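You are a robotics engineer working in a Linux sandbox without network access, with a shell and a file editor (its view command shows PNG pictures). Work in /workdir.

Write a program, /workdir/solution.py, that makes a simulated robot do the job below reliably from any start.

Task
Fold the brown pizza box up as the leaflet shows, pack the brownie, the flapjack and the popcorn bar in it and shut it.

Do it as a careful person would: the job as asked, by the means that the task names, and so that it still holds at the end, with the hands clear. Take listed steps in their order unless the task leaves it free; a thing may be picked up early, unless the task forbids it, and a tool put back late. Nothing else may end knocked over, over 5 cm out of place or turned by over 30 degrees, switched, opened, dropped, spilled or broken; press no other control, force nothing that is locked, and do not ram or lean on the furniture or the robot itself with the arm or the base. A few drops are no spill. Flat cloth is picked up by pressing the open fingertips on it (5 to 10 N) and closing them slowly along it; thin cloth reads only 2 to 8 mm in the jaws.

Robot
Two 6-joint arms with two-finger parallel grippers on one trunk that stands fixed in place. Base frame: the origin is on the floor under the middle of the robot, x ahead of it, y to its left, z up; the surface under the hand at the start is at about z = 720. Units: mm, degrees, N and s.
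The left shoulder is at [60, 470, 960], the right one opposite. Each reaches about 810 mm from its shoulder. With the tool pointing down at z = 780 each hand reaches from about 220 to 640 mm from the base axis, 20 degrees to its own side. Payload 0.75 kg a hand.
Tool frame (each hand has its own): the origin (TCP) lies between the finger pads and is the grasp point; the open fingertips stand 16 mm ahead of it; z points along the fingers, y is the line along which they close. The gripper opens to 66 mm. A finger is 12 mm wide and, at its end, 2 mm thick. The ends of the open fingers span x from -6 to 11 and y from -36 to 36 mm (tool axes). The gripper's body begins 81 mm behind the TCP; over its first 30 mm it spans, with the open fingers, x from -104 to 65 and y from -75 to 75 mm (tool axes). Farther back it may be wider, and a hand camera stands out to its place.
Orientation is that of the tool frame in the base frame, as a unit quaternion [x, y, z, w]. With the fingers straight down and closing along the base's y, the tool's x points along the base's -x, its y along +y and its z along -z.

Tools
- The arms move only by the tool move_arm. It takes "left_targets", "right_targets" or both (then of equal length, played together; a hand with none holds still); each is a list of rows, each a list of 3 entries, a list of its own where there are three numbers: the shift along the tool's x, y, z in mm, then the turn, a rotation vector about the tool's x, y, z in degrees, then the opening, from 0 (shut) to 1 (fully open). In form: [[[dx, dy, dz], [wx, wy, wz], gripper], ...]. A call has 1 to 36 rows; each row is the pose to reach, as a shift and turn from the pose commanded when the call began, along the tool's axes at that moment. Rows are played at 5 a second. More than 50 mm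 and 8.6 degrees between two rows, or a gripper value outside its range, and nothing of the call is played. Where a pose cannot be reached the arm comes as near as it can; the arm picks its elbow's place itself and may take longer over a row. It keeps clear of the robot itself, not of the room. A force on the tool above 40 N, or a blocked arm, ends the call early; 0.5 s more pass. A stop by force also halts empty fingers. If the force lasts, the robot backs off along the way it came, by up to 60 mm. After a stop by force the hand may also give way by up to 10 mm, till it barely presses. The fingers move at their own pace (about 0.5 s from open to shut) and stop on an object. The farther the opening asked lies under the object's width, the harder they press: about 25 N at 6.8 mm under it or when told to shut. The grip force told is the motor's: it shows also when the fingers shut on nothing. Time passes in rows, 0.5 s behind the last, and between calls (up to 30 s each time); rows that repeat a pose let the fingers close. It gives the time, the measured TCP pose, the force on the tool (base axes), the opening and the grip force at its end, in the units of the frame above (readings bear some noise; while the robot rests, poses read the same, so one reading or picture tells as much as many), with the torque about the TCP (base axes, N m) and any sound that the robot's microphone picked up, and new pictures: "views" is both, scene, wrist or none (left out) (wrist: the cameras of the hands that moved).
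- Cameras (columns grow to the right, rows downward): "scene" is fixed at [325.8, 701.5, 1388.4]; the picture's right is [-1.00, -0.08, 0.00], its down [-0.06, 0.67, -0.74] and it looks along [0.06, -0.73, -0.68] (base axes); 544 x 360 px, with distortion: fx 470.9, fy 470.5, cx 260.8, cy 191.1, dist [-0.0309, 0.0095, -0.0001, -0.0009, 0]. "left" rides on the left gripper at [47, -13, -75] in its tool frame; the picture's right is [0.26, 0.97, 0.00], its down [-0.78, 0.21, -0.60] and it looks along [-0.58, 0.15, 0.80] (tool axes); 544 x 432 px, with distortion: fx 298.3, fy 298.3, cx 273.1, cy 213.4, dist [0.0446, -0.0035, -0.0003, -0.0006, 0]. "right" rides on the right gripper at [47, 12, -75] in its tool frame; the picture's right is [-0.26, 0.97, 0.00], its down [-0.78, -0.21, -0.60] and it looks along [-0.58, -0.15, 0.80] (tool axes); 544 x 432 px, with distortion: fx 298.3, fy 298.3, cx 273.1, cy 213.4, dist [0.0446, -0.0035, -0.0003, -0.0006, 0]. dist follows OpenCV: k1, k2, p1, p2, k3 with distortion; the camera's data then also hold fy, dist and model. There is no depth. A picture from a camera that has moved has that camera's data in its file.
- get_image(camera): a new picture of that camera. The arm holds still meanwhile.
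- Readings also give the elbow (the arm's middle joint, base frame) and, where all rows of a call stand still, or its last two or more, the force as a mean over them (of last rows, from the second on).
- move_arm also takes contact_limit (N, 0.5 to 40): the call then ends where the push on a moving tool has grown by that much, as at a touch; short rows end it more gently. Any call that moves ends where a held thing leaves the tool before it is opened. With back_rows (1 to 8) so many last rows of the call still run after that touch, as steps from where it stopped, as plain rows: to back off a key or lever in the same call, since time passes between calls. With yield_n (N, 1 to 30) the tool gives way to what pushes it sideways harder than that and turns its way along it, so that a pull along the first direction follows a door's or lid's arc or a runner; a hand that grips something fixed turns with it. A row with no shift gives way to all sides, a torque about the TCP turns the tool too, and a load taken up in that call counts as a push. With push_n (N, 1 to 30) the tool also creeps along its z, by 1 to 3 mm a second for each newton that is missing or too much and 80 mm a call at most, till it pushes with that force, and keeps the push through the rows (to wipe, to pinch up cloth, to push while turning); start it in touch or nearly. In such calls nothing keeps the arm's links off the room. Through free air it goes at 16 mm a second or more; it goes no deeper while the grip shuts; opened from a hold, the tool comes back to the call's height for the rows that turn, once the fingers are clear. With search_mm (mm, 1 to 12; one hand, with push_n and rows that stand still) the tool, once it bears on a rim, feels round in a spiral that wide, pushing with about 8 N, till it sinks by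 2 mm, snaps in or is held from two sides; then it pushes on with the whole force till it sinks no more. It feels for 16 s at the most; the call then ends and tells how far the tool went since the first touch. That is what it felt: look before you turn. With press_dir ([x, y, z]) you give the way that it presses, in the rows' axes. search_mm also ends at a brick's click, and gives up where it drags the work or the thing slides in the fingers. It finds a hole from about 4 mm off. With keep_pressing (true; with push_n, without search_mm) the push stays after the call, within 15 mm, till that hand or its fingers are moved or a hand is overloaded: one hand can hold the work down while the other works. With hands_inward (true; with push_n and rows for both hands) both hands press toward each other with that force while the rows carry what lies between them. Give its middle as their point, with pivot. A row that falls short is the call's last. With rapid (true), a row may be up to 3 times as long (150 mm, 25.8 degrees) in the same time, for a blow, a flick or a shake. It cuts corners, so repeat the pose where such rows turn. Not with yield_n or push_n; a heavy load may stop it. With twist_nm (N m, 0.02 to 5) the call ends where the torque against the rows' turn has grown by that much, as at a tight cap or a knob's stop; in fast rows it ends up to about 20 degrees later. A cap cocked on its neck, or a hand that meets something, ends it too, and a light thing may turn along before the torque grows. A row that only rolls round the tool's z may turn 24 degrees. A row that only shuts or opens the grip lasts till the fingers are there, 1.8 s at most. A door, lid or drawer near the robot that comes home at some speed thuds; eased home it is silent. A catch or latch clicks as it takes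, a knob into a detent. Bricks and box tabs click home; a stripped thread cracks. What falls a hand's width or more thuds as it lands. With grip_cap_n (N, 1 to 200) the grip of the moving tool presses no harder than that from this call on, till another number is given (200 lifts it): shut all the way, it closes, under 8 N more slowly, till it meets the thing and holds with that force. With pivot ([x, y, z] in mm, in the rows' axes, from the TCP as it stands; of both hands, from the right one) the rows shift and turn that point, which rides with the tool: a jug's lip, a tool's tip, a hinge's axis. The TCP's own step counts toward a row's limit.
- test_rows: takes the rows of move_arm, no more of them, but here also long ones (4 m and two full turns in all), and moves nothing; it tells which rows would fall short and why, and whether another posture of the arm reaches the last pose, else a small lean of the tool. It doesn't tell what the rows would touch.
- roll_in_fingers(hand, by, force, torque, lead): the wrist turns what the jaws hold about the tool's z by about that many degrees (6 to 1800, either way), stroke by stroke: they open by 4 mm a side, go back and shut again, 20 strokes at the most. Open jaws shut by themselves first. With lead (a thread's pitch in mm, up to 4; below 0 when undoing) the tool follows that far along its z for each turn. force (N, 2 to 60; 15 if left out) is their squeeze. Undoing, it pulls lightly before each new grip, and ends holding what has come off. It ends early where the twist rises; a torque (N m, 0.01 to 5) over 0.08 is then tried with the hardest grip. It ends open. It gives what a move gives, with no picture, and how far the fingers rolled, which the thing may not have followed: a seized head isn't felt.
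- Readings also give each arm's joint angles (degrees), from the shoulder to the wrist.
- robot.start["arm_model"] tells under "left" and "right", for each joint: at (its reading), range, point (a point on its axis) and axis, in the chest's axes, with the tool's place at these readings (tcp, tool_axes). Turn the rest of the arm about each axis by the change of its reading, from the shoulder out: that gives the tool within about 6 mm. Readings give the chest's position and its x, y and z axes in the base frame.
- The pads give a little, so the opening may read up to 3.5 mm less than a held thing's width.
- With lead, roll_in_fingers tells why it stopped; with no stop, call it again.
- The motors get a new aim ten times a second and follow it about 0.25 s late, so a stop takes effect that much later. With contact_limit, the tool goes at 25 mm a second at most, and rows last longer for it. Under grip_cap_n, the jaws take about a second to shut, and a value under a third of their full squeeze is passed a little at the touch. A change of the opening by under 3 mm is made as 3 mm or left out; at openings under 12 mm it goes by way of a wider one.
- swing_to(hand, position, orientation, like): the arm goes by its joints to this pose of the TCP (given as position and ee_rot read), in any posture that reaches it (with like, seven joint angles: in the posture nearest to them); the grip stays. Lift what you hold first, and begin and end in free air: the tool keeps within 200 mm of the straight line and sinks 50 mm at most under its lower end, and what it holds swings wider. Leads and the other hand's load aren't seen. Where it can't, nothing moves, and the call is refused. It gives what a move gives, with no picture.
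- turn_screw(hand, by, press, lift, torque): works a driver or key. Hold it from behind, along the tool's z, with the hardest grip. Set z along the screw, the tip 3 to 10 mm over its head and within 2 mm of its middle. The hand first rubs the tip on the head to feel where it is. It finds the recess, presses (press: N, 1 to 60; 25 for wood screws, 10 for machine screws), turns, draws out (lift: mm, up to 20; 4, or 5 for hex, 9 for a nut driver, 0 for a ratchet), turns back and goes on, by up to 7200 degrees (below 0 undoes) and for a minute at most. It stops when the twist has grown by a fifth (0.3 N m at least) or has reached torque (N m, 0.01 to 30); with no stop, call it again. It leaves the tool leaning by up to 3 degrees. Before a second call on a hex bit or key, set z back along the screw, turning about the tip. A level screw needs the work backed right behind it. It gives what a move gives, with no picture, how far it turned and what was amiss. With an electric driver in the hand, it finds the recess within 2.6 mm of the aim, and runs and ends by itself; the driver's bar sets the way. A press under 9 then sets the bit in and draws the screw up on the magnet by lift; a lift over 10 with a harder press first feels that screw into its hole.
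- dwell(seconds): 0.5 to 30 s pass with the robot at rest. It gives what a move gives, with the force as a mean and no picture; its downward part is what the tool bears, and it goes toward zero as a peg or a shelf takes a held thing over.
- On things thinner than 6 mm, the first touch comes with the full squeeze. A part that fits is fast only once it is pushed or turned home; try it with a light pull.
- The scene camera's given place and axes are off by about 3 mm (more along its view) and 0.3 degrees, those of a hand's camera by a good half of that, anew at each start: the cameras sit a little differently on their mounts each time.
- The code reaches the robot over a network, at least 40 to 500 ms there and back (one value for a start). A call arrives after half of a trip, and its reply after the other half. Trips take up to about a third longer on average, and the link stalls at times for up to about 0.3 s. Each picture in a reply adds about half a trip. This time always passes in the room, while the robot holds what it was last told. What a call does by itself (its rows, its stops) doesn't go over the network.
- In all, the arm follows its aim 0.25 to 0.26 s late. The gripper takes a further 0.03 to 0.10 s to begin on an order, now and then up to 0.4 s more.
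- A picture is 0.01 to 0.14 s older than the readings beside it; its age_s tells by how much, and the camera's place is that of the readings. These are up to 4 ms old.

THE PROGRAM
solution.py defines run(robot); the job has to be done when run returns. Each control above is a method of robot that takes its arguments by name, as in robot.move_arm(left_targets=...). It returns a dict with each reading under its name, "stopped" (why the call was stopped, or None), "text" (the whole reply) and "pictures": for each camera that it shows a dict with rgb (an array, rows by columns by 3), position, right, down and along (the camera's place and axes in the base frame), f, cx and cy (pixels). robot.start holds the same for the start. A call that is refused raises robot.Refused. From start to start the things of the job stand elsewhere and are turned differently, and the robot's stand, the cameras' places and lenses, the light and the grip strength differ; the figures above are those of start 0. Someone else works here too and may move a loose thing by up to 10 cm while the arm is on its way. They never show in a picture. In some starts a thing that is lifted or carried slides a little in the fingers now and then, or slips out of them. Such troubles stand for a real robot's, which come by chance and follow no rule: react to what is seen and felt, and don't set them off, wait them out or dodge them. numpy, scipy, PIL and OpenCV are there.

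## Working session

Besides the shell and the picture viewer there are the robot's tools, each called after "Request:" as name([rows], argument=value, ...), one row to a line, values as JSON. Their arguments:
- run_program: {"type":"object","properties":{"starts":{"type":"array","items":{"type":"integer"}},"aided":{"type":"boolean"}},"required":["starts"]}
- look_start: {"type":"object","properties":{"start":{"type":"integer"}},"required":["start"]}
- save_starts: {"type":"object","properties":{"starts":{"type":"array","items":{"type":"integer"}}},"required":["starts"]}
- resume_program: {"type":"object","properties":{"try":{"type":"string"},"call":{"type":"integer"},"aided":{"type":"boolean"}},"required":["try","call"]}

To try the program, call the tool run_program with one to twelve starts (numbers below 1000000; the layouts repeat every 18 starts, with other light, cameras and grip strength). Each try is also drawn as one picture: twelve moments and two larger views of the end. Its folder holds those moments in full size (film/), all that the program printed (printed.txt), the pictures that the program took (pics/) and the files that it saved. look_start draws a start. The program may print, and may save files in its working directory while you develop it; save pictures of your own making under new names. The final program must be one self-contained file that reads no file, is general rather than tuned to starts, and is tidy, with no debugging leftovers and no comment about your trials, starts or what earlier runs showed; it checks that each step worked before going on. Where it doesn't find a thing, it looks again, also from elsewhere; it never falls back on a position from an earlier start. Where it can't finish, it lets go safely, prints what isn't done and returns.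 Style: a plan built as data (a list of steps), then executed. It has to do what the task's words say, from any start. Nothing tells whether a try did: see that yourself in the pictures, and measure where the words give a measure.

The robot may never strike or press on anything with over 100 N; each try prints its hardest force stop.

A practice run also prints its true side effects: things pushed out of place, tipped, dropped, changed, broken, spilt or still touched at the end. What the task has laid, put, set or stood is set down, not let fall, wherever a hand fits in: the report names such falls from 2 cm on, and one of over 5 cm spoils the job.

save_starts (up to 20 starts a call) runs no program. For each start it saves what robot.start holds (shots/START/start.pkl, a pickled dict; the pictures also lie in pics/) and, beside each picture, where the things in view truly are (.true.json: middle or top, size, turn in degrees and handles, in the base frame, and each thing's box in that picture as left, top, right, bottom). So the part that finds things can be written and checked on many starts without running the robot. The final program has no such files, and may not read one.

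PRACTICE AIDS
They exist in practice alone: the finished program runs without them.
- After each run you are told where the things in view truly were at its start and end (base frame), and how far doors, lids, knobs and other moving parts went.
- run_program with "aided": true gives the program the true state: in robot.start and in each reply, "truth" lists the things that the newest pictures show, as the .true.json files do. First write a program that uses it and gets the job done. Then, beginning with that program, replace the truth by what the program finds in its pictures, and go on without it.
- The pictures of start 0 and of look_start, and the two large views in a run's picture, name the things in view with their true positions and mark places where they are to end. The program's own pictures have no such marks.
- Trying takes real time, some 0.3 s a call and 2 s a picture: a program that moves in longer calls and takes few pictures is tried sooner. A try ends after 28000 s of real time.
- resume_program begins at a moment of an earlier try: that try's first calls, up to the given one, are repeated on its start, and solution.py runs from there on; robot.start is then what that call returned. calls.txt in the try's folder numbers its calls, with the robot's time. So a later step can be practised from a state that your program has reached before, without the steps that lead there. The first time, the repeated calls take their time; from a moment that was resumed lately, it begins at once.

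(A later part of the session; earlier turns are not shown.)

Request:
run_program(starts=[0,9,12,3,11,13,10,15], aided=true)

```text
start 0: the simulator could not run this start; take another

start 9: the program ran to its end; ended at 210 s after 89 calls; force stops 0; side effects: none; picture: runs/023_start9/film.png
truly, at the start (base frame, mm): brown pizza box middle [382.0, -154.0, 721.0], turned 170.0 degrees; brownie middle [358.0, 233.0, 736.0], turned -87.0 degrees; brown pizza box inside top [381.0, -156.0, 723.0], turned 170.0 degrees; flapjack middle [428.0, 234.0, 736.0], turned -91.0 degrees; popcorn bar middle [498.0, 235.0, 736.0], turned -88.0 degrees; brown pizza box right side middle [272.0, -134.0, 721.0], turned to 0.0 degrees (shut 90.0, open 0.0); brown pizza box front wall middle [403.0, -40.0, 721.0], turned to -0.0 degrees (shut 90.0, open 0.0); brown pizza box right front ear middle [294.0, -19.0, 721.0], turned to -0.0 degrees (shut 90.0, open 0.0); brown pizza box wall top middle [408.0, -13.0, 721.0], turned to -0.0 degrees (shut 90.0, open 0.0); brown pizza box inner wall middle [413.0, 14.0, 721.0], turned to 0.0 degrees (shut 90.0, open 0.0); brown pizza box back wall middle [361.0, -269.0, 721.0], turned to -0.0 degrees (shut 90.0, open 0.0); brown pizza box right back ear middle [252.0, -248.0, 721.0], turned to 0.0 degrees (shut 90.0, open 0.0); brown pizza box left side middle [491.0, -174.0, 721.0], turned to 0.0 degrees (shut 90.0, open 0.0); brown pizza box left front ear middle [512.0, -59.0, 721.0], turned to -0.0 degrees (shut 90.0, open 0.0); brown pizza box left back ear middle [470.0, -288.0, 721.0], turned to 0.0 degrees (shut 90.0, open 0.0); brown pizza box lid middle [341.0, -378.0, 721.0], turned to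 0.0 degrees (shut 90.0, open 0.0)
truly, at the end (base frame, mm): brown pizza box middle [379.0, -152.0, 721.0], turned 167.0 degrees; brownie middle [358.0, 233.0, 736.0], turned -87.0 degrees; brown pizza box inside top [378.0, -153.0, 723.0], turned 167.0 degrees; flapjack middle [428.0, 234.0, 736.0], turned -91.0 degrees; popcorn bar middle [498.0, 235.0, 736.0], turned -88.0 degrees; brown pizza box left side middle [487.0, -176.0, 722.0], turned to 0.1 degrees (shut 90.0, open 0.0); brown pizza box left front ear middle [512.0, -61.0, 722.0], turned to 0.0 degrees (shut 90.0, open 0.0); brown pizza box left back ear middle [462.0, -289.0, 722.0], turned to 0.1 degrees (shut 90.0, open 0.0); brown pizza box front wall middle [404.0, -38.0, 722.0], turned to 0.0 degrees (shut 90.0, open 0.0); brown pizza box back wall middle [353.0, -265.0, 722.0], turned to 0.0 degrees (shut 90.0, open 0.0); brown pizza box wall top middle [410.0, -11.0, 722.0], turned to 0.0 degrees (shut 90.0, open 0.0); brown pizza box inner wall middle [416.0, 16.0, 722.0], turned to -0.0 degrees (shut 90.0, open 0.0); brown pizza box right side middle [270.0, -127.0, 722.0], turned to 0.1 degrees (shut 90.0, open 0.0); leaflet middle [701.0, -20.0, 853.0], turned -101.0 degrees; brown pizza box left lid wing middle [427.0, -398.0, 722.0], turned to 0.0 degrees (shut 90.0, open 0.0); brown pizza box right front ear middle [296.0, -13.0, 722.0], turned to 0.1 degrees (shut 90.0, open 0.0)
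truly, parts that move: brown pizza box right side turns from 90 (shut) to 0 (open) degrees: 0 at the start, 0 to 0.1 on the way, 0.1 at the end; brown pizza box front wall turns from 90 (shut) to 0 (open) degrees: -0 at the start, -0 to 0.1 on the way, 0 at the end; brown pizza box right front ear turns from 90 (shut) to 0 (open) degrees: -0 at the start, -0 to 0.1 on the way, 0.1 at the end; brown pizza box wall top turns from 90 (shut) to 0 (open) degrees: -0 at the start, -0 to -0 on the way, 0 at the end; brown pizza box inner wall turns from 90 (shut) to 0 (open) degrees: 0 at the start, 0 to 0 on the way, -0 at the end; brown pizza box back wall turns from 90 (shut) to 0 (open) degrees: -0 at the start, -0 to 0.1 on the way, 0 at the end; brown pizza box right back ear turns from 90 (shut) to 0 (open) degrees: 0 at the start, 0 to 0.2 on the way, 0.2 at the end; brown pizza box left side turns from 90 (shut) to 0 (open) degrees: 0 at the start, 0 to 2.9 on the way, 0.1 at the end
FAILED 0

start 12: the simulator could not run this start; take another

start 3: the simulator could not run this start; take another

start 11: the simulator could not run this start; take another

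start 13: the program ran to its end; ended at 1122 s after 436 calls; force stops 3, the hardest at 40 N; side effects: none; picture: runs/023_start13/film.png
truly, at the start (base frame, mm): brown pizza box middle [370.0, -101.0, 721.0], turned -179.0 degrees; brownie middle [454.0, 145.0, 736.0], turned 4.0 degrees; brown pizza box inside top [370.0, -103.0, 723.0], turned -179.0 degrees; flapjack middle [452.0, 215.0, 736.0], turned 0.0 degrees; popcorn bar middle [450.0, 285.0, 736.0], turned 3.0 degrees; small baking tray middle [452.0, 215.0, 723.0], turned 2.0 degrees; brown pizza box inner wall middle [367.0, 70.0, 721.0], turned to 0.0 degrees (shut 90.0, open 0.0); brown pizza box wall top middle [368.0, 43.0, 721.0], turned to -0.0 degrees (shut 90.0, open 0.0); brown pizza box front wall middle [368.0, 15.0, 721.0], turned to -0.0 degrees (shut 90.0, open 0.0); brown pizza box right front ear middle [257.0, 15.0, 721.0], turned to -0.0 degrees (shut 90.0, open 0.0); brown pizza box right side middle [259.0, -103.0, 721.0], turned to 0.0 degrees (shut 90.0, open 0.0); brown pizza box left front ear middle [479.0, 18.0, 721.0], turned to -0.0 degrees (shut 90.0, open 0.0); brown pizza box right back ear middle [261.0, -219.0, 721.0], turned to 0.0 degrees (shut 90.0, open 0.0); brown pizza box back wall middle [371.0, -217.0, 721.0], turned to -0.0 degrees (shut 90.0, open 0.0); brown pizza box left side middle [481.0, -100.0, 721.0], turned to 0.0 degrees (shut 90.0, open 0.0); brown pizza box left back ear middle [482.0, -215.0, 721.0], turned to 0.0 degrees (shut 90.0, open 0.0)
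truly, at the end (base frame, mm): brown pizza box middle [349.0, -124.0, 722.0], turned -179.0 degrees; brownie middle [454.0, 145.0, 736.0], turned 4.0 degrees; brown pizza box inside top [349.0, -126.0, 723.0], turned -179.0 degrees; flapjack middle [452.0, 215.0, 736.0], turned 0.0 degrees; popcorn bar middle [450.0, 285.0, 736.0], turned 3.0 degrees; brown pizza box lid flap middle [354.0, -426.0, 786.0], turned to 91.3 degrees (shut 90.0, open 0.0); brown pizza box right side middle [257.0, -125.0, 745.0], turned to 76.3 degrees (shut 90.0, open 0.0); brown pizza box lid middle [353.0, -348.0, 744.0], turned to 15.1 degrees (shut 90.0, open 0.0); brown pizza box left lid wing middle [435.0, -345.0, 763.0], turned to 90.5 degrees (shut 90.0, open 0.0); brown pizza box right lid wing middle [272.0, -348.0, 763.0], turned to 92.7 degrees (shut 90.0, open 0.0); brown pizza box front wall middle [347.0, -17.0, 741.0], turned to 52.9 degrees (shut 90.0, open 0.0); brown pizza box right back ear middle [285.0, -212.0, 752.0], turned to 92.6 degrees (shut 90.0, open 0.0); brown pizza box left front ear middle [412.0, -31.0, 752.0], turned to 82.7 degrees (shut 90.0, open 0.0); brown pizza box left side middle [441.0, -122.0, 745.0], turned to 76.4 degrees (shut 90.0, open 0.0); brown pizza box left back ear middle [416.0, -209.0, 752.0], turned to 93.5 degrees (shut 90.0, open 0.0); brown pizza box back wall middle [351.0, -240.0, 722.0], turned to -0.0 degrees (shut 90.0, open 0.0)
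truly, parts that move: brown pizza box inner wall turns from 90 (shut) to 0 (open) degrees: 0 at the start, -1.3 to 22.3 on the way, 9 at the end; brown pizza box wall top turns from 90 (shut) to 0 (open) degrees: -0 at the start, -0.1 to 55.6 on the way, 29.1 at the end; brown pizza box front wall turns from 90 (shut) to 0 (open) degrees: -0 at the start, -0.1 to 95.6 on the way, 52.9 at the end; brown pizza box right front ear turns from 90 (shut) to 0 (open) degrees: -0 at the start, -7 to 165.9 on the way, 90.3 at the end; brown pizza box right side turns from 90 (shut) to 0 (open) degrees: 0 at the start, 0 to 138.1 on the way, 76.3 at the end; brown pizza box left front ear turns from 90 (shut) to 0 (open) degrees: -0 at the start, -8.4 to 153.2 on the way, 82.7 at the end; brown pizza box right back ear turns from 90 (shut) to 0 (open) degrees: 0 at the start, -7 to 171.6 on the way, 92.6 at the end; brown pizza box back wall turns from 90 (shut) to 0 (open) degrees: -0 at the start, -0.5 to 0.4 on the way, -0 at the end
FAILED 9
EXC 'no room'

start 10: the program ran to its end; ended at 591 s after 268 calls; force stops 2, the hardest at 40 N; side effects: none; picture: runs/023_start10/film.png
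truly, at the start (base frame, mm): brown pizza box middle [418.0, -117.0, 721.0], turned 167.0 degrees; brownie middle [455.0, 348.0, 736.0], turned -121.0 degrees; brown pizza box inside top [418.0, -118.0, 723.0], turned 167.0 degrees; flapjack middle [514.0, 310.0, 736.0], turned -125.0 degrees; popcorn bar middle [573.0, 272.0, 736.0], turned -122.0 degrees; small baking tray middle [514.0, 310.0, 723.0], turned -123.0 degrees; brown pizza box right front ear middle [337.0, 23.0, 721.0], turned to -0.0 degrees (shut 90.0, open 0.0); brown pizza box right side middle [310.0, -92.0, 721.0], turned to 0.0 degrees (shut 90.0, open 0.0); brown pizza box front wall middle [445.0, -3.0, 721.0], turned to -0.0 degrees (shut 90.0, open 0.0); brown pizza box wall top middle [451.0, 24.0, 721.0], turned to -0.0 degrees (shut 90.0, open 0.0); brown pizza box inner wall middle [457.0, 51.0, 721.0], turned to 0.0 degrees (shut 90.0, open 0.0); brown pizza box right back ear middle [284.0, -204.0, 721.0], turned to 0.0 degrees (shut 90.0, open 0.0); brown pizza box back wall middle [392.0, -230.0, 721.0], turned to -0.0 degrees (shut 90.0, open 0.0); brown pizza box left front ear middle [553.0, -27.0, 721.0], turned to -0.0 degrees (shut 90.0, open 0.0); brown pizza box left side middle [527.0, -142.0, 721.0], turned to 0.0 degrees (shut 90.0, open 0.0); brown pizza box left back ear middle [501.0, -254.0, 721.0], turned to 0.0 degrees (shut 90.0, open 0.0)
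truly, at the end (base frame, mm): brown pizza box middle [407.0, -46.0, 721.0], turned 150.0 degrees; brownie middle [455.0, 348.0, 736.0], turned -121.0 degrees; brown pizza box inside top [406.0, -47.0, 723.0], turned 150.0 degrees; flapjack middle [514.0, 310.0, 736.0], turned -125.0 degrees; popcorn bar middle [573.0, 272.0, 736.0], turned -122.0 degrees; brown pizza box left side middle [503.0, -102.0, 722.0], turned to 0.1 degrees (shut 90.0, open 0.0); brown pizza box left back ear middle [444.0, -202.0, 722.0], turned to 0.3 degrees (shut 90.0, open 0.0); brown pizza box left front ear middle [562.0, 0.0, 722.0], turned to 0.3 degrees (shut 90.0, open 0.0); brown pizza box back wall middle [348.0, -146.0, 721.0], turned to -0.0 degrees (shut 90.0, open 0.0); brown pizza box front wall middle [466.0, 55.0, 722.0], turned to 0.2 degrees (shut 90.0, open 0.0); brown pizza box wall top middle [480.0, 79.0, 722.0], turned to -0.0 degrees (shut 90.0, open 0.0); brown pizza box inner wall middle [493.0, 102.0, 722.0], turned to -0.0 degrees (shut 90.0, open 0.0); brown pizza box right side middle [311.0, 10.0, 722.0], turned to 0.2 degrees (shut 90.0, open 0.0); brown pizza box left lid wing middle [378.0, -296.0, 722.0], turned to 0.4 degrees (shut 90.0, open 0.0); leaflet middle [750.0, -72.0, 853.0], turned -98.0 degrees; brown pizza box right back ear middle [253.0, -90.0, 722.0], turned to 0.2 degrees (shut 90.0, open 0.0)
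truly, parts that move: brown pizza box right front ear turns from 90 (shut) to 0 (open) degrees: -0 at the start, -0 to 0.1 on the way, 0 at the end; brown pizza box right side turns from 90 (shut) to 0 (open) degrees: 0 at the start, 0 to 0.2 on the way, 0.2 at the end; brown pizza box front wall turns from 90 (shut) to 0 (open) degrees: -0 at the start, -0 to 0.3 on the way, 0.2 at the end; brown pizza box wall top turns from 90 (shut) to 0 (open) degrees: -0 at the start, -0 to -0 on the way, -0 at the end; brown pizza box inner wall turns from 90 (shut) to 0 (open) degrees: 0 at the start, 0 to 0 on the way, -0 at the end; brown pizza box right back ear turns from 90 (shut) to 0 (open) degrees: 0 at the start, 0 to 0.2 on the way, 0.2 at the end; brown pizza box back wall turns from 90 (shut) to 0 (open) degrees: -0 at the start, -0.6 to 0.1 on the way, -0 at the end; brown pizza box left front ear turns from 90 (shut) to 0 (open) degrees: -0 at the start, -0 to 0.3 on the way, 0.3 at the end
FAILED 10
FAILED 11
FAILED 0

start 15: the program ran to its end; ended at 220 s after 97 calls; force stops 2, the hardest at 40 N; side effects: none; picture: runs/023_start15/film.png
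truly, at the start (base frame, mm): brown pizza box middle [306.0, -102.0, 721.0], turned -173.0 degrees; brownie middle [410.0, 308.0, 736.0], turned -156.0 degrees; brown pizza box inside top [306.0, -104.0, 723.0], turned -173.0 degrees; flapjack middle [436.0, 243.0, 736.0], turned -160.0 degrees; popcorn bar middle [462.0, 178.0, 736.0], turned -157.0 degrees; small baking tray middle [436.0, 243.0, 723.0], turned -158.0 degrees; brown pizza box left side middle [416.0, -89.0, 721.0], turned to 0.0 degrees (shut 90.0, open 0.0); brown pizza box front wall middle [292.0, 13.0, 721.0], turned to -0.0 degrees (shut 90.0, open 0.0); brown pizza box left front ear middle [402.0, 28.0, 721.0], turned to -0.0 degrees (shut 90.0, open 0.0); brown pizza box wall top middle [288.0, 41.0, 721.0], turned to -0.0 degrees (shut 90.0, open 0.0); brown pizza box inner wall middle [285.0, 68.0, 721.0], turned to 0.0 degrees (shut 90.0, open 0.0); brown pizza box back wall middle [320.0, -218.0, 721.0], turned to -0.0 degrees (shut 90.0, open 0.0); brown pizza box left back ear middle [430.0, -203.0, 721.0], turned to 0.0 degrees (shut 90.0, open 0.0); leaflet middle [649.0, -148.0, 853.0], turned -82.0 degrees; brown pizza box lid middle [334.0, -328.0, 721.0], turned to 0.0 degrees (shut 90.0, open 0.0); brown pizza box left lid wing middle [434.0, -319.0, 721.0], turned to 0.0 degrees (shut 90.0, open 0.0)
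truly, at the end (base frame, mm): brown pizza box middle [387.0, -107.0, 722.0], turned -171.0 degrees; brownie middle [410.0, 308.0, 736.0], turned -156.0 degrees; brown pizza box inside top [387.0, -109.0, 723.0], turned -171.0 degrees; flapjack middle [436.0, 243.0, 736.0], turned -160.0 degrees; popcorn bar middle [462.0, 178.0, 736.0], turned -157.0 degrees; brown pizza box right lid wing middle [336.0, -348.0, 740.0], turned to 75.3 degrees (shut 90.0, open 0.0); brown pizza box lid middle [421.0, -332.0, 721.0], turned to 0.1 degrees (shut 90.0, open 0.0); brown pizza box lid flap middle [437.0, -437.0, 722.0], turned to 0.4 degrees (shut 90.0, open 0.0); brown pizza box right back ear middle [295.0, -238.0, 722.0], turned to 0.2 degrees (shut 90.0, open 0.0); brown pizza box back wall middle [405.0, -222.0, 722.0], turned to -0.1 degrees (shut 90.0, open 0.0); brown pizza box left lid wing middle [522.0, -320.0, 722.0], turned to 0.3 degrees (shut 90.0, open 0.0); brown pizza box left back ear middle [514.0, -205.0, 722.0], turned to 0.2 degrees (shut 90.0, open 0.0); brown pizza box right side middle [277.0, -124.0, 722.0], turned to 0.1 degrees (shut 90.0, open 0.0); small baking tray middle [436.0, 243.0, 723.0], turned -158.0 degrees; brown pizza box left side middle [497.0, -91.0, 722.0], turned to 0.3 degrees (shut 90.0, open 0.0); brown pizza box inner wall middle [362.0, 62.0, 722.0], turned to 0.0 degrees (shut 90.0, open 0.0)
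truly, parts that move: brown pizza box left side turns from 90 (shut) to 0 (open) degrees: 0 at the start, 0 to 0.4 on the way, 0.3 at the end; brown pizza box front wall turns from 90 (shut) to 0 (open) degrees: -0 at the start, -0 to 0.1 on the way, 0.1 at the end; brown pizza box left front ear turns from 90 (shut) to 0 (open) degrees: -0 at the start, -0 to -0 on the way, 0 at the end; brown pizza box wall top turns from 90 (shut) to 0 (open) degrees: -0 at the start, -0 to -0 on the way, -0 at the end; brown pizza box inner wall turns from 90 (shut) to 0 (open) degrees: 0 at the start, 0 to 0 on the way, 0 at the end; brown pizza box back wall turns from 90 (shut) to 0 (open) degrees: -0 at the start, -0.6 to -0 on the way, -0.1 at the end; brown pizza box left back ear turns from 90 (shut) to 0 (open) degrees: 0 at the start, 0 to 0.2 on the way, 0.2 at the end; brown pizza box lid turns from 90 (shut) to 0 (open) degrees: 0 at the start, 0 to 0.5 on the way, 0.1 at the end
FAILED 10
EXC 'no room'
```

```bash
cd /workdir; ls runs | tail -8; for k in 13 10 15; do echo "== $k"; cat runs/023_start$k/out.txt | sed 's/Crease//; s/\. */ /g' | tr '\n' '|' | sed 's/STEP/\nSTEP/g; s/  */ /g'; done; echo; sed -n '/STEP 0/,$p' runs/023_start9/log.txt | grep -v 'get\|EST' | head -42 | cut -c1-120
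```

```text
023_start0
023_start10
023_start11
023_start12
023_start13
023_start15
023_start3
023_start9
== 13

STEP 10 at call 16 t41|16-25 [ 370 -100 181 ] |25 ! a move was cut short (stopped in row 15 (right hand): the force on the tool passed its limit at 40 N (the readings are from after the stop); the commanded pose is now the measured one)|37-46 [375 -99 181 ] NW=66 |46-55 [379 -97 181 ] NW=93 |
STEP 11 at call 55 t140|55-64 [379 -97 180 ] FW=8 |64-73 [373 -96 179 ] FW=26 |73-82 [368 -97 177 ] FW=56 |82-91 [364 -97 175 ] FW=91 |
STEP 12 at call 91 t232|91-100 [364 -97 175 ] flap=24 |100-109 [364 -96 175 ] flap=67 |109-118 [367 -94 175 ] flap=92 |
STEP 0 at call 118 t304|118-128 [366 -95 175 ] |128-137 [364 -95 175 ] |137-146 [363 -96 174 ] |146-155 [360 -96 174 ] |155-164 [359 -96 174 ] |164-173 [357 -97 173 ] |173-182 [355 -98 173 ] |182-191 [351 -99 172 ] FS=18 |
STEP 1 at call 191 t486|191-205 Side [ 348 -102 170 ] FS=76 |
STEP 2 at call 205 t526|205-212 Carry [ 399 -121 181 ] [ 395 -125 182 ] |205-212 [ 399 -121 181 ] |212-223 [ 398 -122 182 ] NS=7 |223-232 [ 403 -119 182 ] NS=23 |
STEP 3 at call 232 t602|232-246 Side [ 406 -118 181 ] NS=76 |
STEP 4 at call 246 t641|246-253 Carry [ 385 -125 188 ] [ 375 -125 190 ] |246-253 Ear [ 385 -125 188 ] |253-267 Ear [ 386 -125 188 ] FBE=94 |
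STEP 5 at call 267 t706|267-276 Carry [ 396 -123 182 ] [ 395 -125 182 ] |267-276 Ear [ 396 -123 182 ] |276-290 Ear [ 393 -125 182 ] NBE=93 |
STEP 6 at call 290 t775|290-303 Ear [ 397 -124 182 ] FFE=83 |
STEP 7 at call 303 t805|303-317 Ear [ 398 -126 181 ] NFE=90 |
STEP 8 at call 317 t841|317-324 Carry [ 378 -120 196 ] [ 375 -125 198 ] |317-324 [ 378 -120 196 ] |324-334 [ 377 -125 197 ] NS=74 |334 ! a move was cut short (stopped in row 1 (right hand): the held thing left the tool; the commanded pose is now the measured one)|347-356 [ 377 -138 197 ] top=12 |356-365 [ 378 -152 197 ] top=16 |
STEP 9 at call 365 t958|365-373 Carry [ 339 -121 182 ] [ 335 -125 182 ] |365-373 Lock [ 339 -121 182 ] |373 ! a move was cut short (stopped in row 5 (left hand): the force on the tool passed its limit at 40 N (the readings are from after the stop); the commanded pose is now the measured one)|400 ! a move was cut short (stopped in row 5 (left hand): the force on the tool passed its limit at 40 N (the readings are from after the stop); the commanded pose is now the measured one)|FAILED 9|
STEP 13 at call 422 t1078|422-436 Lid [ 349 -124 181 ] lid=15 |436 ! there is no room for it|== 10

STEP 10 at call 16 t36|16-25 [ 421 -115 167 ] |25 ! a move was cut short (stopped in row 13 (right hand): the force on the tool passed its limit at 40 N (the readings are from after the stop); the commanded pose is now the measured one)|37-46 [ 433 -112 168 ] NW=37 |46 ! a move was cut short (stopped in row 5 (right hand): the force on the tool passed its limit at 40 N (the readings are from after the stop); the commanded pose is now the measured one)|59-68 [ 451 -107 169 ] |68-77 [ 462 -105 170 ] |77-86 [ 471 -104 170 ] NW=86 |86-96 [ 472 -103 170 ] |FAILED 10|
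STEP 11 at call 96 t203|96-105 [ 472 -103 170 ] |105-114 [ 472 -102 169 ] |114-123 [449 -88 163 ] |123-132 [448 -87 162 ] |132-141 [447 -86 162 ] |141-150 [426 -67 156 ] |150-159 [404 -47 151 ] |159-168 [404 -47 151 ] |FAILED 11|
STEP 12 at call 168 t365|168-177 [406 -45 151 ] flap=26 |177-186 [408 -43 151 ] flap=64 |186-195 [411 -41 151 ] flap=94 |
STEP 0 at call 195 t428|195-205 [411 -40 151 ] |205-214 [412 -40 151 ] |214-223 [412 -40 151 ] |223-232 [412 -41 151 ] |232-241 [409 -42 150 ] |241-250 [408 -45 150 ] |250-259 [406 -46 150 ] |259-268 [407 -46 150 ] |FAILED 0|== 15

STEP 10 at call 16 t36|16-24 Drag [ 349 -122 184 ] [ 355 -125 187 6] |16-24 [ 349 -122 184 ] |24-33 [ 350 -122 184 ] |33 ! a move was cut short (stopped in row 15 (right hand): the force on the tool passed its limit at 40 N (the readings are from after the stop); the commanded pose is now the measured one)|45 ! a move was cut short (stopped in row 14 (right hand): the force on the tool passed its limit at 40 N (the readings are from after the stop); the commanded pose is now the measured one)|58-67 [ 358 -118 185 ] NW=75 |67-77 [ 367 -115 187 ] |77-87 [ 377 -110 188 ] |87-97 [ 387 -107 189 ] |FAILED 10|
STEP 11 at call 97 t220|97 ! there is no room for it|
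== STEP 0 at call 16 t37
17 t42 s0 mov l16: e[ 3.5 -1.6  2.8] F[-7.  3.  2.] T0.07 g66.0/0.1   
18 t46 s0 mov r14: e[-0.2  4.  -3.7] F[8. 7. 3.] T0.12 g66.0/0.1   
20 t47 s0 mov r2: e[-2.5  3.6 -0.9] F[0. 1. 2.] T-0.02 g66.0/0.1   
21 t50 s0 mov z[-0.5  2. ] r9: e[ 0.8  1.1 -0.9] F[-1. -0. 20.] T0.35 g65.3/0.1   
22 t56 s0 mov z[1.4 2. ] r5: e[ 0.2  1.4 -1.2] F[-8. -6.  9.] T-0.62 g62.1/5.7   
23 t60 s0 mov r15: e[ 2.3  1.5 -1.7] F[-4.  1. 14.] T-0.19 g52.8/0.0   
24 t64 s0 mov r15: e[ 2.5 -4.4 -1.6] F[9. 8. 1.] T0.01 g66.0/0.1   
== 16-26 Crease [ 382. -153.  170.]   
27 t66 s0 mov r5: e[ 1.6 -0.8 -0.2] F[1. 1. 4.] T0.01 g66.0/0.0   
29 t68 s0 mov r2: e[1.  0.3 0.1] F[5. 7. 3.] T-0.07 g66.0/0.0   
30 t71 s0 mov z[0.1 2.3] r9: e[-2.  -2.6 -0.4] F[-4. -4. 16.] T-0.72 g65.9/0.0   
31 t77 s0 mov z[2.5 2.6] r5: e[ 0.  -1.7 -0.2] F[-9. -8.  8.] T-0.55 g59.4/5.2   
32 t81 s0 mov r15: e[ 2.3  0.5 -1.9] F[-4. -4.  9.] T-0.17 g50.2/0.0   
33 t85 s0 mov r15: e[-0.4  0.8  0.5] F[ 9.  8. -1.] T0.12 g66.0/0.1   
== 26-35 Crease [ 381. -153.  169.]   
36 t87 s0 mov r5: e[-0.2  0.8  0.4] F[-1. -1.  2.] T-0.06 g66.0/0.0   
38 t89 s0 mov r2: e[-0.3  2.5 -1. ] F[7. 8. 3.] T-0.00 g66.0/0.0   
39 t91 s0 mov z[1.3 2.7] r9: e[-3.7 -0.6  0.1] F[-2. -0. 17.] T-0.69 g65.8/0.1   
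40 t98 s0 mov z[3.3 2.9] r5: e[-1.5 -0.3 -0. ] F[-7. -6.  9.] T-0.50 g57.6/5.9   
41 t102 s0 mov r15: e[ 0.1  0.5 -2.3] F[-5. -1. 10.] T-0.16 g48.6/0.0   
42 t105 s0 mov r15: e[ 0.1 -3.4  0.7] F[7. 7. 0.] T0.07 g65.8/0.0   
== 35-44 Crease [ 381. -151.  170.]   
45 t108 s0 mov r5: e[ 0.8 -1.9  1.4] F[2. 1. 2.] T0.01 g65.8/0.1   
47 t109 s0 mov r2: e[ 1.6  0.5 -1.8] F[7. 6. 3.] T-0.03 g65.8/0.1   
48 t112 s0 mov z[0.5 3.2] r9: e[-1.9 -1.4  0.6] F[ 5.  4. 18.] T0.35 g65.0/0.0   
49 t118 s0 mov z[2. 3.] r5: e[-1.2  0.3 -0. ] F[-8. -7. 10.] T-0.59 g58.8/4.3   
50 t122 s0 mov r16: e[-0.1  1.7 -0.5] F[-3. -1. 12.] T-0.17 g53.0/0.2   
51 t126 s0 mov r15: e[-1.8  0.5  1.4] F[8. 9. 1.] T0.12 g66.0/0.1   
== 44-53 Crease [ 381. -152.  169.]   
54 t129 s0 mov r5: e[-1.8  0.3 -0.6] F[-1. -2.  3.] T-0.10 g66.0/0.1   
56 t130 s0 mov r2: e[-2.3  1.1  0. ] F[-1. -1.  2.] T0.01 g66.0/0.1   
57 t133 s0 mov z[0.7 2.9] r9: e[-1.4  2.3  0.1] F[-0.  2. 17.] T-0.63 g65.7/0.0   
58 t139 s0 mov z[3.1 3.1] r5: e[-0.2  2.4  0.3] F[-8. -8.  8.] T-0.53 g60.5/5.3   
59 t144 s0 mov r15: e[ 2.1  3.3 -1.3] F[-3.  0. 13.] T-0.14 g50.7/0.1   
60 t147 s0 mov r15: e[ 2.7 -0.2 -0.6] F[8. 7. 0.] T0.03 g65.9/0.1   
== 53-62 Crease [ 380. -151.  169.]   
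63 t150 s0 mov r5: e[0.9 0.  1.1] F[-1. -1.  3.] T-0.03 g65.9/0.0   
65 t151 s0 mov r2: e[ 2.1  2.5 -3.8] F[6. 8. 4.] T0.00 g65.9/0.0   
66 t154 s0 mov z[0.7 3. ] r9: e[-1.8 -2.3  0.3] F[-1. -2. 16.] T-0.43 g66.0/0.2   
67 t160 s0 mov z[2.8 3.3] r5: e[-0.7 -1.8  0.3] F[-7. -8.  8.] T-0.54 g59.8/4.1   
68 t164 s0 mov r15: e[ 0.6  0.  -1.2] F[-2.  1. 12.] T-0.27 g50.6/0.0   
```

```bash
cd /workdir; ls -la --time-style=full-iso runs/023_start0 runs/023_start3 | head -20; for k in 9 13 10 15; do ls -l --time-style=full-iso runs/023_start$k/film.png; done; du -sh runs/023_start13 runs/023_start13/pics; df -h /workdir | tail -1; cat /tmp/lrest.txt /tmp/l16.txt | cut -c1-500
```

```text
runs/023_start0:
total 24576
drwxr-xr-x  4 agent agent   12288 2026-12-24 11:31:11.505320460 +0000 .
drwxr-xr-x 38 agent agent    4096 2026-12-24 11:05:18.181390218 +0000 ..
drwxr-xr-x  2 agent agent   20480 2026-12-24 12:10:36.409214255 +0000 .link
-rw-r--r--  1 agent agent   97082 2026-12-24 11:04:26.765392527 +0000 left_000_.jpg
-rw-r--r--  1 agent agent   98416 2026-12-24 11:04:33.233392236 +0000 left_004_survey.jpg
-rw-r--r--  1 agent agent   87314 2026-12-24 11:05:18.235305762 +0000 left_012_survey.jpg
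-rw-r--r--  1 agent agent   85924 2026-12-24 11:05:25.493389890 +0000 left_014_survey.jpg
-rw-r--r--  1 agent agent   78306 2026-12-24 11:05:35.197389454 +0000 left_016_survey.jpg
-rw-r--r--  1 agent agent   88246 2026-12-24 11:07:54.841894860 +0000 left_047_s1.jpg
-rw-r--r--  1 agent agent   86472 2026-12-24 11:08:33.283019759 +0000 left_056_s1.jpg
-rw-r--r--  1 agent agent   75448 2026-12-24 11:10:31.905053918 +0000 left_088_s3.jpg
-rw-r--r--  1 agent agent   76763 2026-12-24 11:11:05.166334592 +0000 left_097_s3.jpg
-rw-r--r--  1 agent agent   79638 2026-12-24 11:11:50.242898211 +0000 left_109_s4.jpg
-rw-r--r--  1 agent agent   77985 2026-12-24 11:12:25.561956735 +0000 left_118_s4.jpg
-rw-r--r--  1 agent agent   82636 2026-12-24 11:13:24.665368370 +0000 left_131_s5.jpg
-rw-r--r--  1 agent agent   81997 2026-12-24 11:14:03.564521450 +0000 left_140_s5.jpg
-rw-r--r--  1 agent agent   88994 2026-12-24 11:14:20.874173751 +0000 left_145_s6.jpg
-rw-r--r--  1 agent agent   87615 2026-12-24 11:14:56.785798796 +0000 left_153_s6.jpg
-rw-r--r-- 1 agent agent 1337787 1970-01-01 00:00:00.000000000 +0000 runs/023_start9/film.png
-rw-r--r-- 1 agent agent 1441137 1970-01-01 00:00:00.000000000 +0000 runs/023_start13/film.png
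-rw-r--r-- 1 agent agent 1357780 1970-01-01 00:00:00.000000000 +0000 runs/023_start10/film.png
-rw-r--r-- 1 agent agent 1356199 1970-01-01 00:00:00.000000000 +0000 runs/023_start15/film.png
68M	runs/023_start13
/dev/vda        252G  2.8G   79G   4% /
0: 850s (53) NW=22, NW=34, NW=65, NW=96, FW=11, FW=27, FW=59, FW=96, flap=23, flap=32, flap=65, flap=96, lid=17, back=20 lid=26, [([ 0., 55., 15.]), ([-186., -204.,   16.]), ([-241., -161.,   16.])], [([ 0., 56., 15.]), ([-0.,  7., 15.]), ([-241., -161.,   16.])], [([ 0., 56., 15.]), ([-0.,  9., 15.]), ([ -2., -40.,  15.])], back=90 lid=91
4: 1082s (78) -, NW=28, NW=66, NW=96, FW=2, FW=21, FW=26, -, FW=29, FW=37, FW=67, - HIT['platform/right rail:58'], -, -, FW=96, flap=27, flap=65, flap=96, lid=17, back=23 lid=25, [([ 0., 56., 15.]), ([ -78., -212.,   16.]), ([ -62., -144.,   16.])], [([-0., 57., 15.]), ([ 0.,  6., 15.]), ([ -62., -144.,   16.])], [([-0., 57., 15.]), ([-0.,  9., 15.]), ([ -1., -41.,  15.])], back=90 lid=91
6: 841s (82) NW=16 HIT['leaflet/far wing:1'], NW=33 HIT['leaflet/far wing:5'], NW=66 HIT['leaflet/far wing:2'], NW=95 HIT['leaflet/far wing:6'], - HIT['leaflet/far wing:1'], FW=24, FW=30, FW=64, FW=96, flap=22, flap=27, flap=64, flap=96, lid=16, back=23 lid=23, [([ 3., 55., 15.]), ([  45., -347.,   16.]), ([ 111., -324.,   16.])], [([ 3., 56., 15.]), ([ 3.,  6., 15.]), ([ 111., -324.,   16.])], !there is no room for it, FAILED 16
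8: 832s (53) -, NW=25, NW=63, NW=96, FW=5, FW=28, FW=34, FW=78, -, -, -, -, -, -, -, -, -, -, FAILED 11
9: 974s (381) NW=18, NW=32, NW=65 HIT['leaflet/far wing:2'], NW=95 HIT['leaflet/far wing:4'], - HIT['leaflet/far wing:1'], FW=24, FW=32, FW=66, FW=96, flap=16, flap=28, flap=40, flap=70, -, flap=96, lid=16, -, back=24 lid=23, [([ 1., 52., 15.]), ([-155., -217.,   16.]), ([-221., -194.,   16.])], [([ 1., 52., 15.]), ([-0.,  6., 15.]), ([-221., -194.,   16.])], [([ 1., 52., 15.]), ([-0.,  9., 15.]), ([  2., -41.,  15.])], back=90 lid=91
10: 808s (41) NW=19, NW=33, NW=64, NW=95, -, FW=24, FW=32, FW=43, FW=74, -, -, -, -, !the right arm does not reach[(3, array([ 44.,  22., 134., -34.,  20., 180.])), (4, array([  44.,   22.,  135.,  -37.,   20., -176.]))], -, -, -, -, FAILED 11
12: 782s (29) -, NW=23, NW=61, NW=96, FW=11, FW=24, FW=27, FW=36, FW=75, -, -, -, -, -, -, -, -, -, FAILED 11
14: 890s (37) -, NW=16, NW=28, NW=37 HIT['leaflet/far wing:5'], NW=67 HIT['leaflet/far wing:2'], NW=95 HIT['leaflet/far wing:4'], - HIT['leaflet/far wing:1'], FW=10, FW=21, FW=25, FW=36, FW=74, -, -, -, -, -, -, -, -, FAILED 11
16: 848s (211) FS=17, drag[ 426. -121.  176.], FS=75, NS=15, NS=77, -, FBE=97, -, NBE=96, FFE=87, NFE=84, -, inner=9, top=3 inner=11, front=90 top=90 inner=90 NS=90 NFE=90 FS=90 FFE=90, NW=21, NW=27, NW=32, NW=62, NW=96, FW=15, FW=25, FW=33, FW=65, FW=96, flap=22, flap=31, flap=66, flap=96, lid=17, back=21 lid=25, [([-2., 57., 15.]), ([-249., -116.,   16.]), ([-305.,  -74.,   16.])], !there is no room for it, FAILED 15
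17: 236s (195) FS=16, drag[ 350. -219.  196.], FS=73, FS=76, -, NS=16, -, NS=77, FBE=95, !there is no room for it, FAILED 5
```

```bash
cd /workdir; sed -n '/STEP 8/,$p' runs/023_start13/log.txt | grep -v 'EST\| get ' | sed 's/flap=[0-9]* //; s/[NF]W=[0-9]* //g; s/[NF]BE=[0-9]* //g; s/TRUE \[[^]]*\]//; s/ mov / /' | cut -c1-150 | sed -n '8,75p'
```

```text
== 317-324 Crease [ 378. -120.  196.]   
325 t861 s8 l20: e[ 2.3 -1.6  3.7] F[-4.  7. -0.] T-0.08 g65.6/0.0   !! ['stops so far: 1, the hardest at 40 N']
326 t867 s8 r26: e[ 2.4 -0.9  3.3] F[-1. -1.  2.] T0.04 g65.9/0.1   !! ['stops so far: 1, the hardest at 40 N']
328 t869 s8 r2: e[-0.3  1.2 -1.1] F[11. 11.  4.] T0.10 g65.9/0.1   !! ['stops so far: 1, the hardest at 40 N']
329 t871 s8 z[3. 1.] r9: e[-3.7 -2.2  0.5] F[-0. -1. 15.] T0.60 g65.6/0.0   !! ['stops so far: 1, the hardest at 40 N']
330 t878 s8 z[3.4 3.5] r5: e[-2.8 -1.4  0.7] F[ -9. -12.   8.] T0.50 g61.4/7.4   !! ['stops so far: 1, the hardest at 40 N']
331 t882 s8 r15: e[ 0.6 -0.3 -0. ] F[-5. -6.  9.] T0.16 g53.4/0.0   !! ['stops so far: 1, the hardest at 40 N']
332 t886 s8 r15: e[ 0.5 -1.5 -0.2] F[10. 12. -0.] T-0.05 g65.9/0.0   !! ['stops so far: 1, the hardest at 40 N']
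== 324-334 Crease [ 377. -125.  197.] NS=74  
335 t889 s8 r5: e[-0.4 -1.5  0.5] F[-1. -1.  3.] T0.05 g65.9/0.0   !! ['stops so far: 1, the hardest at 40 N']
337 t891 s8 r2: e[ 1.4 -0.4  0.5] F[ 0. -0.  3.] T0.12 g65.9/0.0   !! ['stops so far: 1, the hardest at 40 N']
338 t894 s8 z[3.3 0.8] r9: e[ 1.2 -0.1  0.4] F[ 6.  4. 20.] T0.55 g65.9/0.0   !! ['stops so far: 1, the hardest at 40 N']
339 t900 s8 z[3.1 3.1] r5: e[ 1.6 -1.1  0.3] F[-6. -9. 11.] T0.61 g64.3/4.2   !! ['stops so far: 1, the hardest at 40 N']
340 t904 s8 r15: e[ 2.6 -3.6  0.9] F[-5. -9. 10.] T0.22 g57.0/3.7   !! ['stops so far: 1, the hardest at 40 N']
341 t905 s8 r15: e[  2.7  15.2 -93.7] F[3. 1. 1.] T-0.01 g55.7/0.1   !! ['stops so far: 1, the hardest at 40 N', 'stopped in row 1 (right hand): the h
== 334 ! a move was cut short (stopped in row 1 (right hand): the held thing left the tool; the commanded pose is now the measured one)
342 t907 s8 l5: e[ 2.7 -4.7  0.6] F[ 4. -4. -2.] T-0.00 g65.6/0.0   !! ['stops so far: 1, the hardest at 40 N']
343 t908 s8 swi   !! ['stops so far: 1, the hardest at 40 N']
344 t912 s8 r12: e[-4.2 -1.  11.5] F[-1. -2. -6.] T-0.03 g65.9/0.0   !! ['stops so far: 1, the hardest at 40 N']
345 t912 s8 swi   !! ['stops so far: 1, the hardest at 40 N']
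348 t917 s8 r10: e[-2.6  1.9 -0.6] F[10. 11.  2.] T-0.10 g65.9/0.0   !! ['stops so far: 1, the hardest at 40 N']
350 t919 s8 r3: e[-1.4  2.  -1.3] F[7. 7. 3.] T0.12 g65.9/0.1   !! ['stops so far: 1, the hardest at 40 N']
351 t921 s8 z[3.2 2. ] r9: e[-2.5 -1.1  0.7] F[-6. -5. 15.] T0.66 g65.9/0.0   !! ['stops so far: 1, the hardest at 40 N']
352 t928 s8 z[3.2 4. ] r5: e[-0.7 -0.8  0.5] F[ -9. -10.   9.] T0.48 g60.8/7.8   !! ['stops so far: 1, the hardest at 40 N']
353 t932 s8 r15: e[ 2.8 -1.9  0.8] F[-5. -8.  8.] T0.21 g53.1/2.9   !! ['stops so far: 1, the hardest at 40 N']
354 t936 s8 r15: e[ 2.  -2.6  1.6] F[11. 11. -0.] T-0.09 g65.9/0.1   !! ['stops so far: 1, the hardest at 40 N']
== 347-356 Crease [ 377. -138.  197.] top=12  
357 t939 s8 r5: e[ 1.6 -0.1 -3.4] F[-2. -4.  1.] T0.08 g65.9/0.1   !! ['stops so far: 1, the hardest at 40 N']
359 t941 s8 r3: e[ 3.   0.5 -0.8] F[10.  9.  3.] T0.11 g65.9/0.0   !! ['stops so far: 1, the hardest at 40 N']
360 t944 s8 z[3.1 0.8] r9: e[-3.1 -2.4  0.7] F[-4. -5. 16.] T0.65 g65.9/0.1   !! ['stops so far: 1, the hardest at 40 N']
361 t950 s8 z[3.2 3.2] r5: e[-1.8 -1.3  0.8] F[-8. -9.  8.] T0.31 g61.4/4.3   !! ['stops so far: 1, the hardest at 40 N']
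362 t954 s8 r17: e[ 0.2 -1.4  1.1] F[-2. -9.  9.] T0.18 g50.9/4.0   !! ['stops so far: 1, the hardest at 40 N']
363 t958 s8 r15: e[-2.3 -0.1  3.5] F[10. 10. -1.] T-0.10 g65.9/0.1   !! ['stops so far: 1, the hardest at 40 N']
== 356-365 Crease [ 378. -152.  197.] top=16  
== STEP 9 at call 365 t958
366 t968 s9 r24: e[-1.3  1.9 -2.5] F[-15.  -2.  -3.] T-0.09 g65.9/0.0   !! ['stops so far: 1, the hardest at 40 N']
368 t970 s9 r5: e[-0.4  2.6  2.6] F[0. 0. 2.] T-0.08 g36.2/0.0   !! ['stops so far: 1, the hardest at 40 N']
369 t971 s9 r2: e[1.7 2.4 0.3] F[12.  4.  6.] T-0.06 g1.9/32.6   !! ['stops so far: 1, the hardest at 40 N']
370 t973 s9 r5: e[-1.4  0.6 -0.2] F[-12.  -2.  -4.] T-0.09 g1.9/33.1   188.0 t0 FS=80 FFE=82 NS=74 NFE=90 !! ['stops so far: 1, the hardest at 40 N']
371 t975 s9 r3: e[-1.1 -1.  -0.2] F[-10.  -2.  -4.] T-0.14 g1.9/32.5   182.0 t0 FS=80 FFE=82 NS=74 NFE=90 !! ['stops so far: 1, the hardest at 40 N']
372 t978 s9 r8: e[-0.7 -2.1  0.3] F[-1.  0. -6.] T0.07 g65.9/0.1   !! ['stops so far: 1, the hardest at 40 N']
== 365-373 Carry [ 339. -121.  182.]  [ 335. -125.  182.] 
== 365-373 Lock [ 339. -121.  182.]   
374 t987 s9 r36: e[ 0.  -0.2  2.8] F[-0.  0.  4.] T0.08 g65.9/0.1   !! ['stops so far: 1, the hardest at 40 N']
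375 t990 s9 r14: e[ 0.  -0.6  0.9] F[0. 1. 1.] T-0.06 g65.9/0.1   !! ['stops so far: 1, the hardest at 40 N']
376 t994 s9 l17: e[-2.7 -2.5 -1.9] F[ 5. -6.  3.] T-0.07 g65.6/0.0   !! ['stops so far: 1, the hardest at 40 N']
379 t998 s9 r6: e[-0.7 -3.2  2.5] F[4. 3. 4.] T0.11 g0.0/25.5   !! ['stops so far: 1, the hardest at 40 N']
380 t1000 s9 z[4.1 4.1] r7: e[-2.5 -2.7  3.6] F[ 4.  6. 22.] T0.30 g0.0/24.9   !! ['stops so far: 1, the hardest at 40 N']
381 t1002 s9 z[2.6 2.6] l8: e[-0.6 -1.3  0.1] F[ 4. -5.  5.] T-0.02 g0.0/24.1   !! ['stops so far: 1, the hardest at 40 N']
382 t1004 s9 l5: e[ 0.3 -1.1 -2.3] F[ 1. -6. -5.] T0.00 g0.0/23.5   182.0 t0 inner=2 top=21 FS=76 NS=74 FFE=82 NFE=90 !! ['stops so far: 1, the hardes
383 t1006 s9 l5: e[ 0.4 -0.2 -1.1] F[-0. -3. -4.] T-0.04 g0.0/24.5   182.0 t0 inner=8 top=34 front=7 FS=76 NS=74 FFE=82 NFE=90 !! ['stops so far: 1, t
384 t1008 s9 l5: e[ 0.8 -0.4 -3.1] F[ 1. -3. -6.] T0.06 g0.0/23.9   182.0 t0 inner=11 top=42 front=16 FFE=82 FS=76 NFE=90 NS=74 !! ['stops so far: 1, 
385 t1010 s9 l5: e[ 0.3  0.5 -0.9] F[  5. -11.   2.] T0.03 g0.0/24.5   182.0 t0 inner=11 top=45 front=31 FFE=82 NFE=90 FS=76 NS=74 !! ['stops so far: 
386 t1012 s9 l5: e[-0.   0.7 -0.6] F[  5. -10.   3.] T0.03 g0.0/24.4   182.0 t0 inner=10 top=45 front=46 FFE=82 NFE=90 FS=76 NS=74 !! ['stops so far: 
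387 t1015 s9 l5: e[ 0.2  2.1 -0.4] F[-2.  1.  4.] T-0.13 g15.0/0.0   182.0 t0 inner=7 top=39 front=70 FFE=84 NFE=90 FS=76 NS=74 !! ['stops so far: 1, 
388 t1017 s9 l5: e[ 2.4  2.  -0.1] F[  4. -10.   4.] T0.19 g59.8/0.1   182.0 t0 top=38 inner=6 front=84 NFE=90 FFE=89 FS=75 NS=74 !! ['stops so far: 1
389 t1019 s9 l5: e[ 2.  -0.2 -0.2] F[  7. -14.  10.] T0.33 g59.2/0.1   182.0 t0 top=52 inner=12 front=96 FFE=116 NFE=118 FS=77 NS=76 !! ['stops so far
390 t1021 s9 l5: e[-1.8  4.5 19.1] F[-1.  2.  3.] T0.13 g57.6/0.0   181.0 t0 top=51 inner=22 front=95 FFE=118 NFE=120 FS=78 NS=77 !! ['stops so far: 2
== 373 ! a move was cut short (stopped in row 5 (left hand): the force on the tool passed its limit at 40 N (the readings are from after the stop); th
391 t1023 s9 l5: e[-2.8  2.3  5.2] F[-1.  0. -6.] T0.07 g65.6/0.6   181.0 t0 inner=8 top=27 front=74 FFE=85 NFE=92 FS=76 NS=76 !! ['stops so far: 2, t
392 t1025 s9 l5: e[-2.3  1.1  6.4] F[-1. -0. -6.] T0.12 g65.6/0.1   181.0 t0 inner=8 top=26 FS=76 NS=76 front=52 FFE=83 NFE=90 !! ['stops so far: 2, t
393 t1026 s9 swi   !! ['stops so far: 2, the hardest at 40 N']
394 t1028 s9 z[7.5 7.5] r5: e[-4.3 -3.8  6.8] F[ 1.  1. -3.] T-0.06 g0.0/24.7   181.0 t0 inner=8 top=26 NS=76 FS=76 front=52 FFE=83 NFE=90 !! ['stops 
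395 t1030 s9 r5: e[-4.1 -4.6 13.8] F[-5. -3. -6.] T-0.14 g0.0/24.6   181.0 t0 inner=8 top=26 NS=76 FS=76 front=52 FFE=83 NFE=90 !! ['stops so far: 2, 
396 t1032 s9 r5: e[-1.9 -3.  14.8] F[-0. -1. -6.] T-0.11 g0.0/25.3   181.0 t0 inner=8 top=26 front=52 FFE=83 NFE=90 NS=76 FS=76 !! ['stops so far: 2, 
397 t1034 s9 r2: e[-1.6 -3.7 16.8] F[ 3.  0. -4.] T-0.13 g65.9/0.0   181.0 t0 inner=8 top=26 front=52 FFE=83 NFE=90 NS=76 FS=76 !! ['stops so far: 2, 
398 t1035 s9 swi   !! ['stops so far: 2, the hardest at 40 N']
401 t1038 s9 r3: e[-1.6  1.4 -1.2] F[ 0. -1.  3.] T-0.05 g65.9/0.1   !! ['stops so far: 2, the hardest at 40 N']
```

```bash
cd /workdir; cat > tmp/o.sh <<'E'
# compact out.txt:  o.sh RUN
for d in runs/$1*; do echo; echo "== $d $(date -r $d/log.txt +%H:%M)"; cat $d/out.txt | sed 's/Crease//; s/\. */ /g; s/a move was cut short (stopped in//; s/(the readings.*//; s/; the commanded.*//; s/the force on the tool passed its limit//; s/-[0-9]* \([A-Za-z]*\) \[[^]]*\]/ \1/; s/at call [0-9]* //' | tr '\n' '|' | sed 's/STEP/\n/g; s/  */ /g'; done; echo
E
for k in 0 12 3 11; do bash tmp/o.sh 023_start$k; done; for k in 0 12 3 11; do tail -1 runs/023_start$k/log.txt | cut -c1-200; done; date -r runs/023_start13/log.txt
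```

```text
== runs/023_start0 12:10

 0 t37|16 |26 FS=3 |35 FS=20 |
 1 t103|44 Side FS=74 |
 2 t138|57 Carry [395 -75 182 ] |57 |64 |75 NS=19 |
 3 t210|84 Side NS=78 NFE=-6 NBE=-6 |
 4 t251|98 Carry [375 -50 182 ] |98 Ear |106 Ear FBE=94 |
 5 t309|119 Carry [395 -75 182 ] |119 Ear |127 Ear NBE=94 |
 6 t370|141 Ear FFE=86 |
 7 t403|155 Ear NFE=90 |
 8 t436|169 Carry [355 -25 190 ] |169 |176 inner=11 |
 9 t482|187 ! row 5 (left hand): at 40 N |214 ! row 5 (left hand): at 40 N |236 Lock NS=75 inner=51 FS=73 |FAILED 9|
 10 t601|256 |266 NW=4 |275 ! row 5 (right hand): at 40 N |288 ! row 16 (right hand): at 40 N |300 NW=67 |309 ! row 13 (right hand): at 40 N |
 11 t749|322 |331 |340 FW=8 |349 FW=21 |358 FW=27 |367 FW=55 |376 FW=92 |
 12 t894|385 flap=4 |394 flap=26 |403 flap=61 |412 flap=92 |
 13 t983|421 ! there is no room for it|

== runs/023_start12 12:08

 0 t37|16 Drag [ 355 -100 197 8] |16 |24 |33 |42 |51 FS=13 |
 1 t140|60 Side FS=78 FFE=-9 FBE=-9 |
 2 t174|74 Carry [395 -50 182 ] |74 |83 |93 NS=20 |
 3 t242|102 Side NS=78 NFE=-7 NBE=-7 |
 4 t278|115 Ear FBE=94 |
 5 t302|128 Ear NBE=94 |
 6 t327|141 Ear FFE=86 |
 7 t351|154 Ear NFE=87 |
 8 t384|168 Carry [335 -50 182 ] |168 |176 inner=11 |186 inner=17 |
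 9 t452|195 Lock front=60 top=51 inner=20 FS=68 NS=68 FFE=91 NFE=91 |220 Lock FS=76 NS=75 |240 Lock |FAILED 9|
 10 t568|259 Carry FS=79 [375 -50 182 ] |259 FS=79 |267 |276 |285 |294 ! row 11 (right hand): at 40 N |306 NW=39 |315 NW=76 |324 |FAILED 10|
 11 t740|334 FW=9 |343 FW=22 |352 FW=33 |361 FW=65 |370 FW=92 |
 12 t843|379 flap=26 |388 flap=65 |397 flap=94 |
 13 t909|406 ! there is no room for it|

== runs/023_start3 12:09

 0 t40|16 |26 |35 |44 FS=4 |53 FS=20 |
 1 t150|62 Side FFE=-6 FS=78 FBE=-6 |
 2 t186|75 Carry [ 395 -100 182 ] |75 |82 NS=19 |
 3 t239|93 Side NFE=-9 NS=79 NBE=-9 |
 4 t281|107 Carry [355 -75 190 ] |107 Ear |115 Ear FBE=94 |
 5 t347|129 Carry [ 395 -100 182 ] |129 Ear |137 Ear NBE=94 |
 6 t408|150 Ear FFE=86 |
 7 t452|165 Ear NFE=90 |
 8 t485|178 Carry [335 -50 190 ] |178 |186 inner=13 |
 9 t532|196 Lock front=51 top=4 inner=70 NFE=88 NS=77 FS=75 |221 ! a move was cut short (None)|248 Lock top=12 inner=75 NFE=88 NS=78 FS=76 |FAILED 9|
 10 t678|268 |278 |287 |296 ! row 16 (right hand): at 40 N |308 NW=64 |317 NW=93 |
 11 t823|326 FW=3 |335 |344 FW=7 |353 FW=27 |362 FW=34 |371 FW=60 |380 FW=92 |
 12 t978|389 |398 |407 |416 ! row 17 (right hand): at 40 N |428 flap=66 |437 flap=94 |
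 13 t1116|446 ! there is no room for it|

== runs/023_start11 11:58

 10 t36|16 Drag [415 -75 170 6] |16 |24 Drag [435 -75 167 8] |24 |31 |40 NW=26 |49 NW=64 |58 NW=94 |
 11 t153|67 FW=4 |76 FW=12 |85 FW=28 |94 FW=58 |103 FW=91 |
 12 t253|112 flap=25 |121 flap=68 |130 flap=92 |
 0 t314|139 Drag [375 -75 162 4] |139 |147 FS=4 |156 FS=17 |
 1 t381|165 Side FS=75 |
 2 t416|178 |189 NS=2 |198 NS=20 |
 3 t487|207 Side NS=78 NBE=-7 NFE=-7 |
 4 t522|221 Carry [355 -75 182 ] |221 Ear |228 Ear FBE=94 |
 5 t580|242 Carry [395 -50 182 ] |242 Ear |250 Ear NBE=92 |
 6 t640|264 Ear FFE=87 |
 7 t669|277 Ear NFE=88 |
 8 t694|290 Carry [335 -50 174 ] |290 |298 top=2 inner=14 |
 9 t742|308 ! row 5 (left hand): at 40 N |334 ! a move was cut short (None)|360 ! row 5 (left hand): at 40 N |FAILED 9|
 13 t851|381 ! there is no room for it|
 
 
 
 
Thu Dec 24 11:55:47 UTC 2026
```

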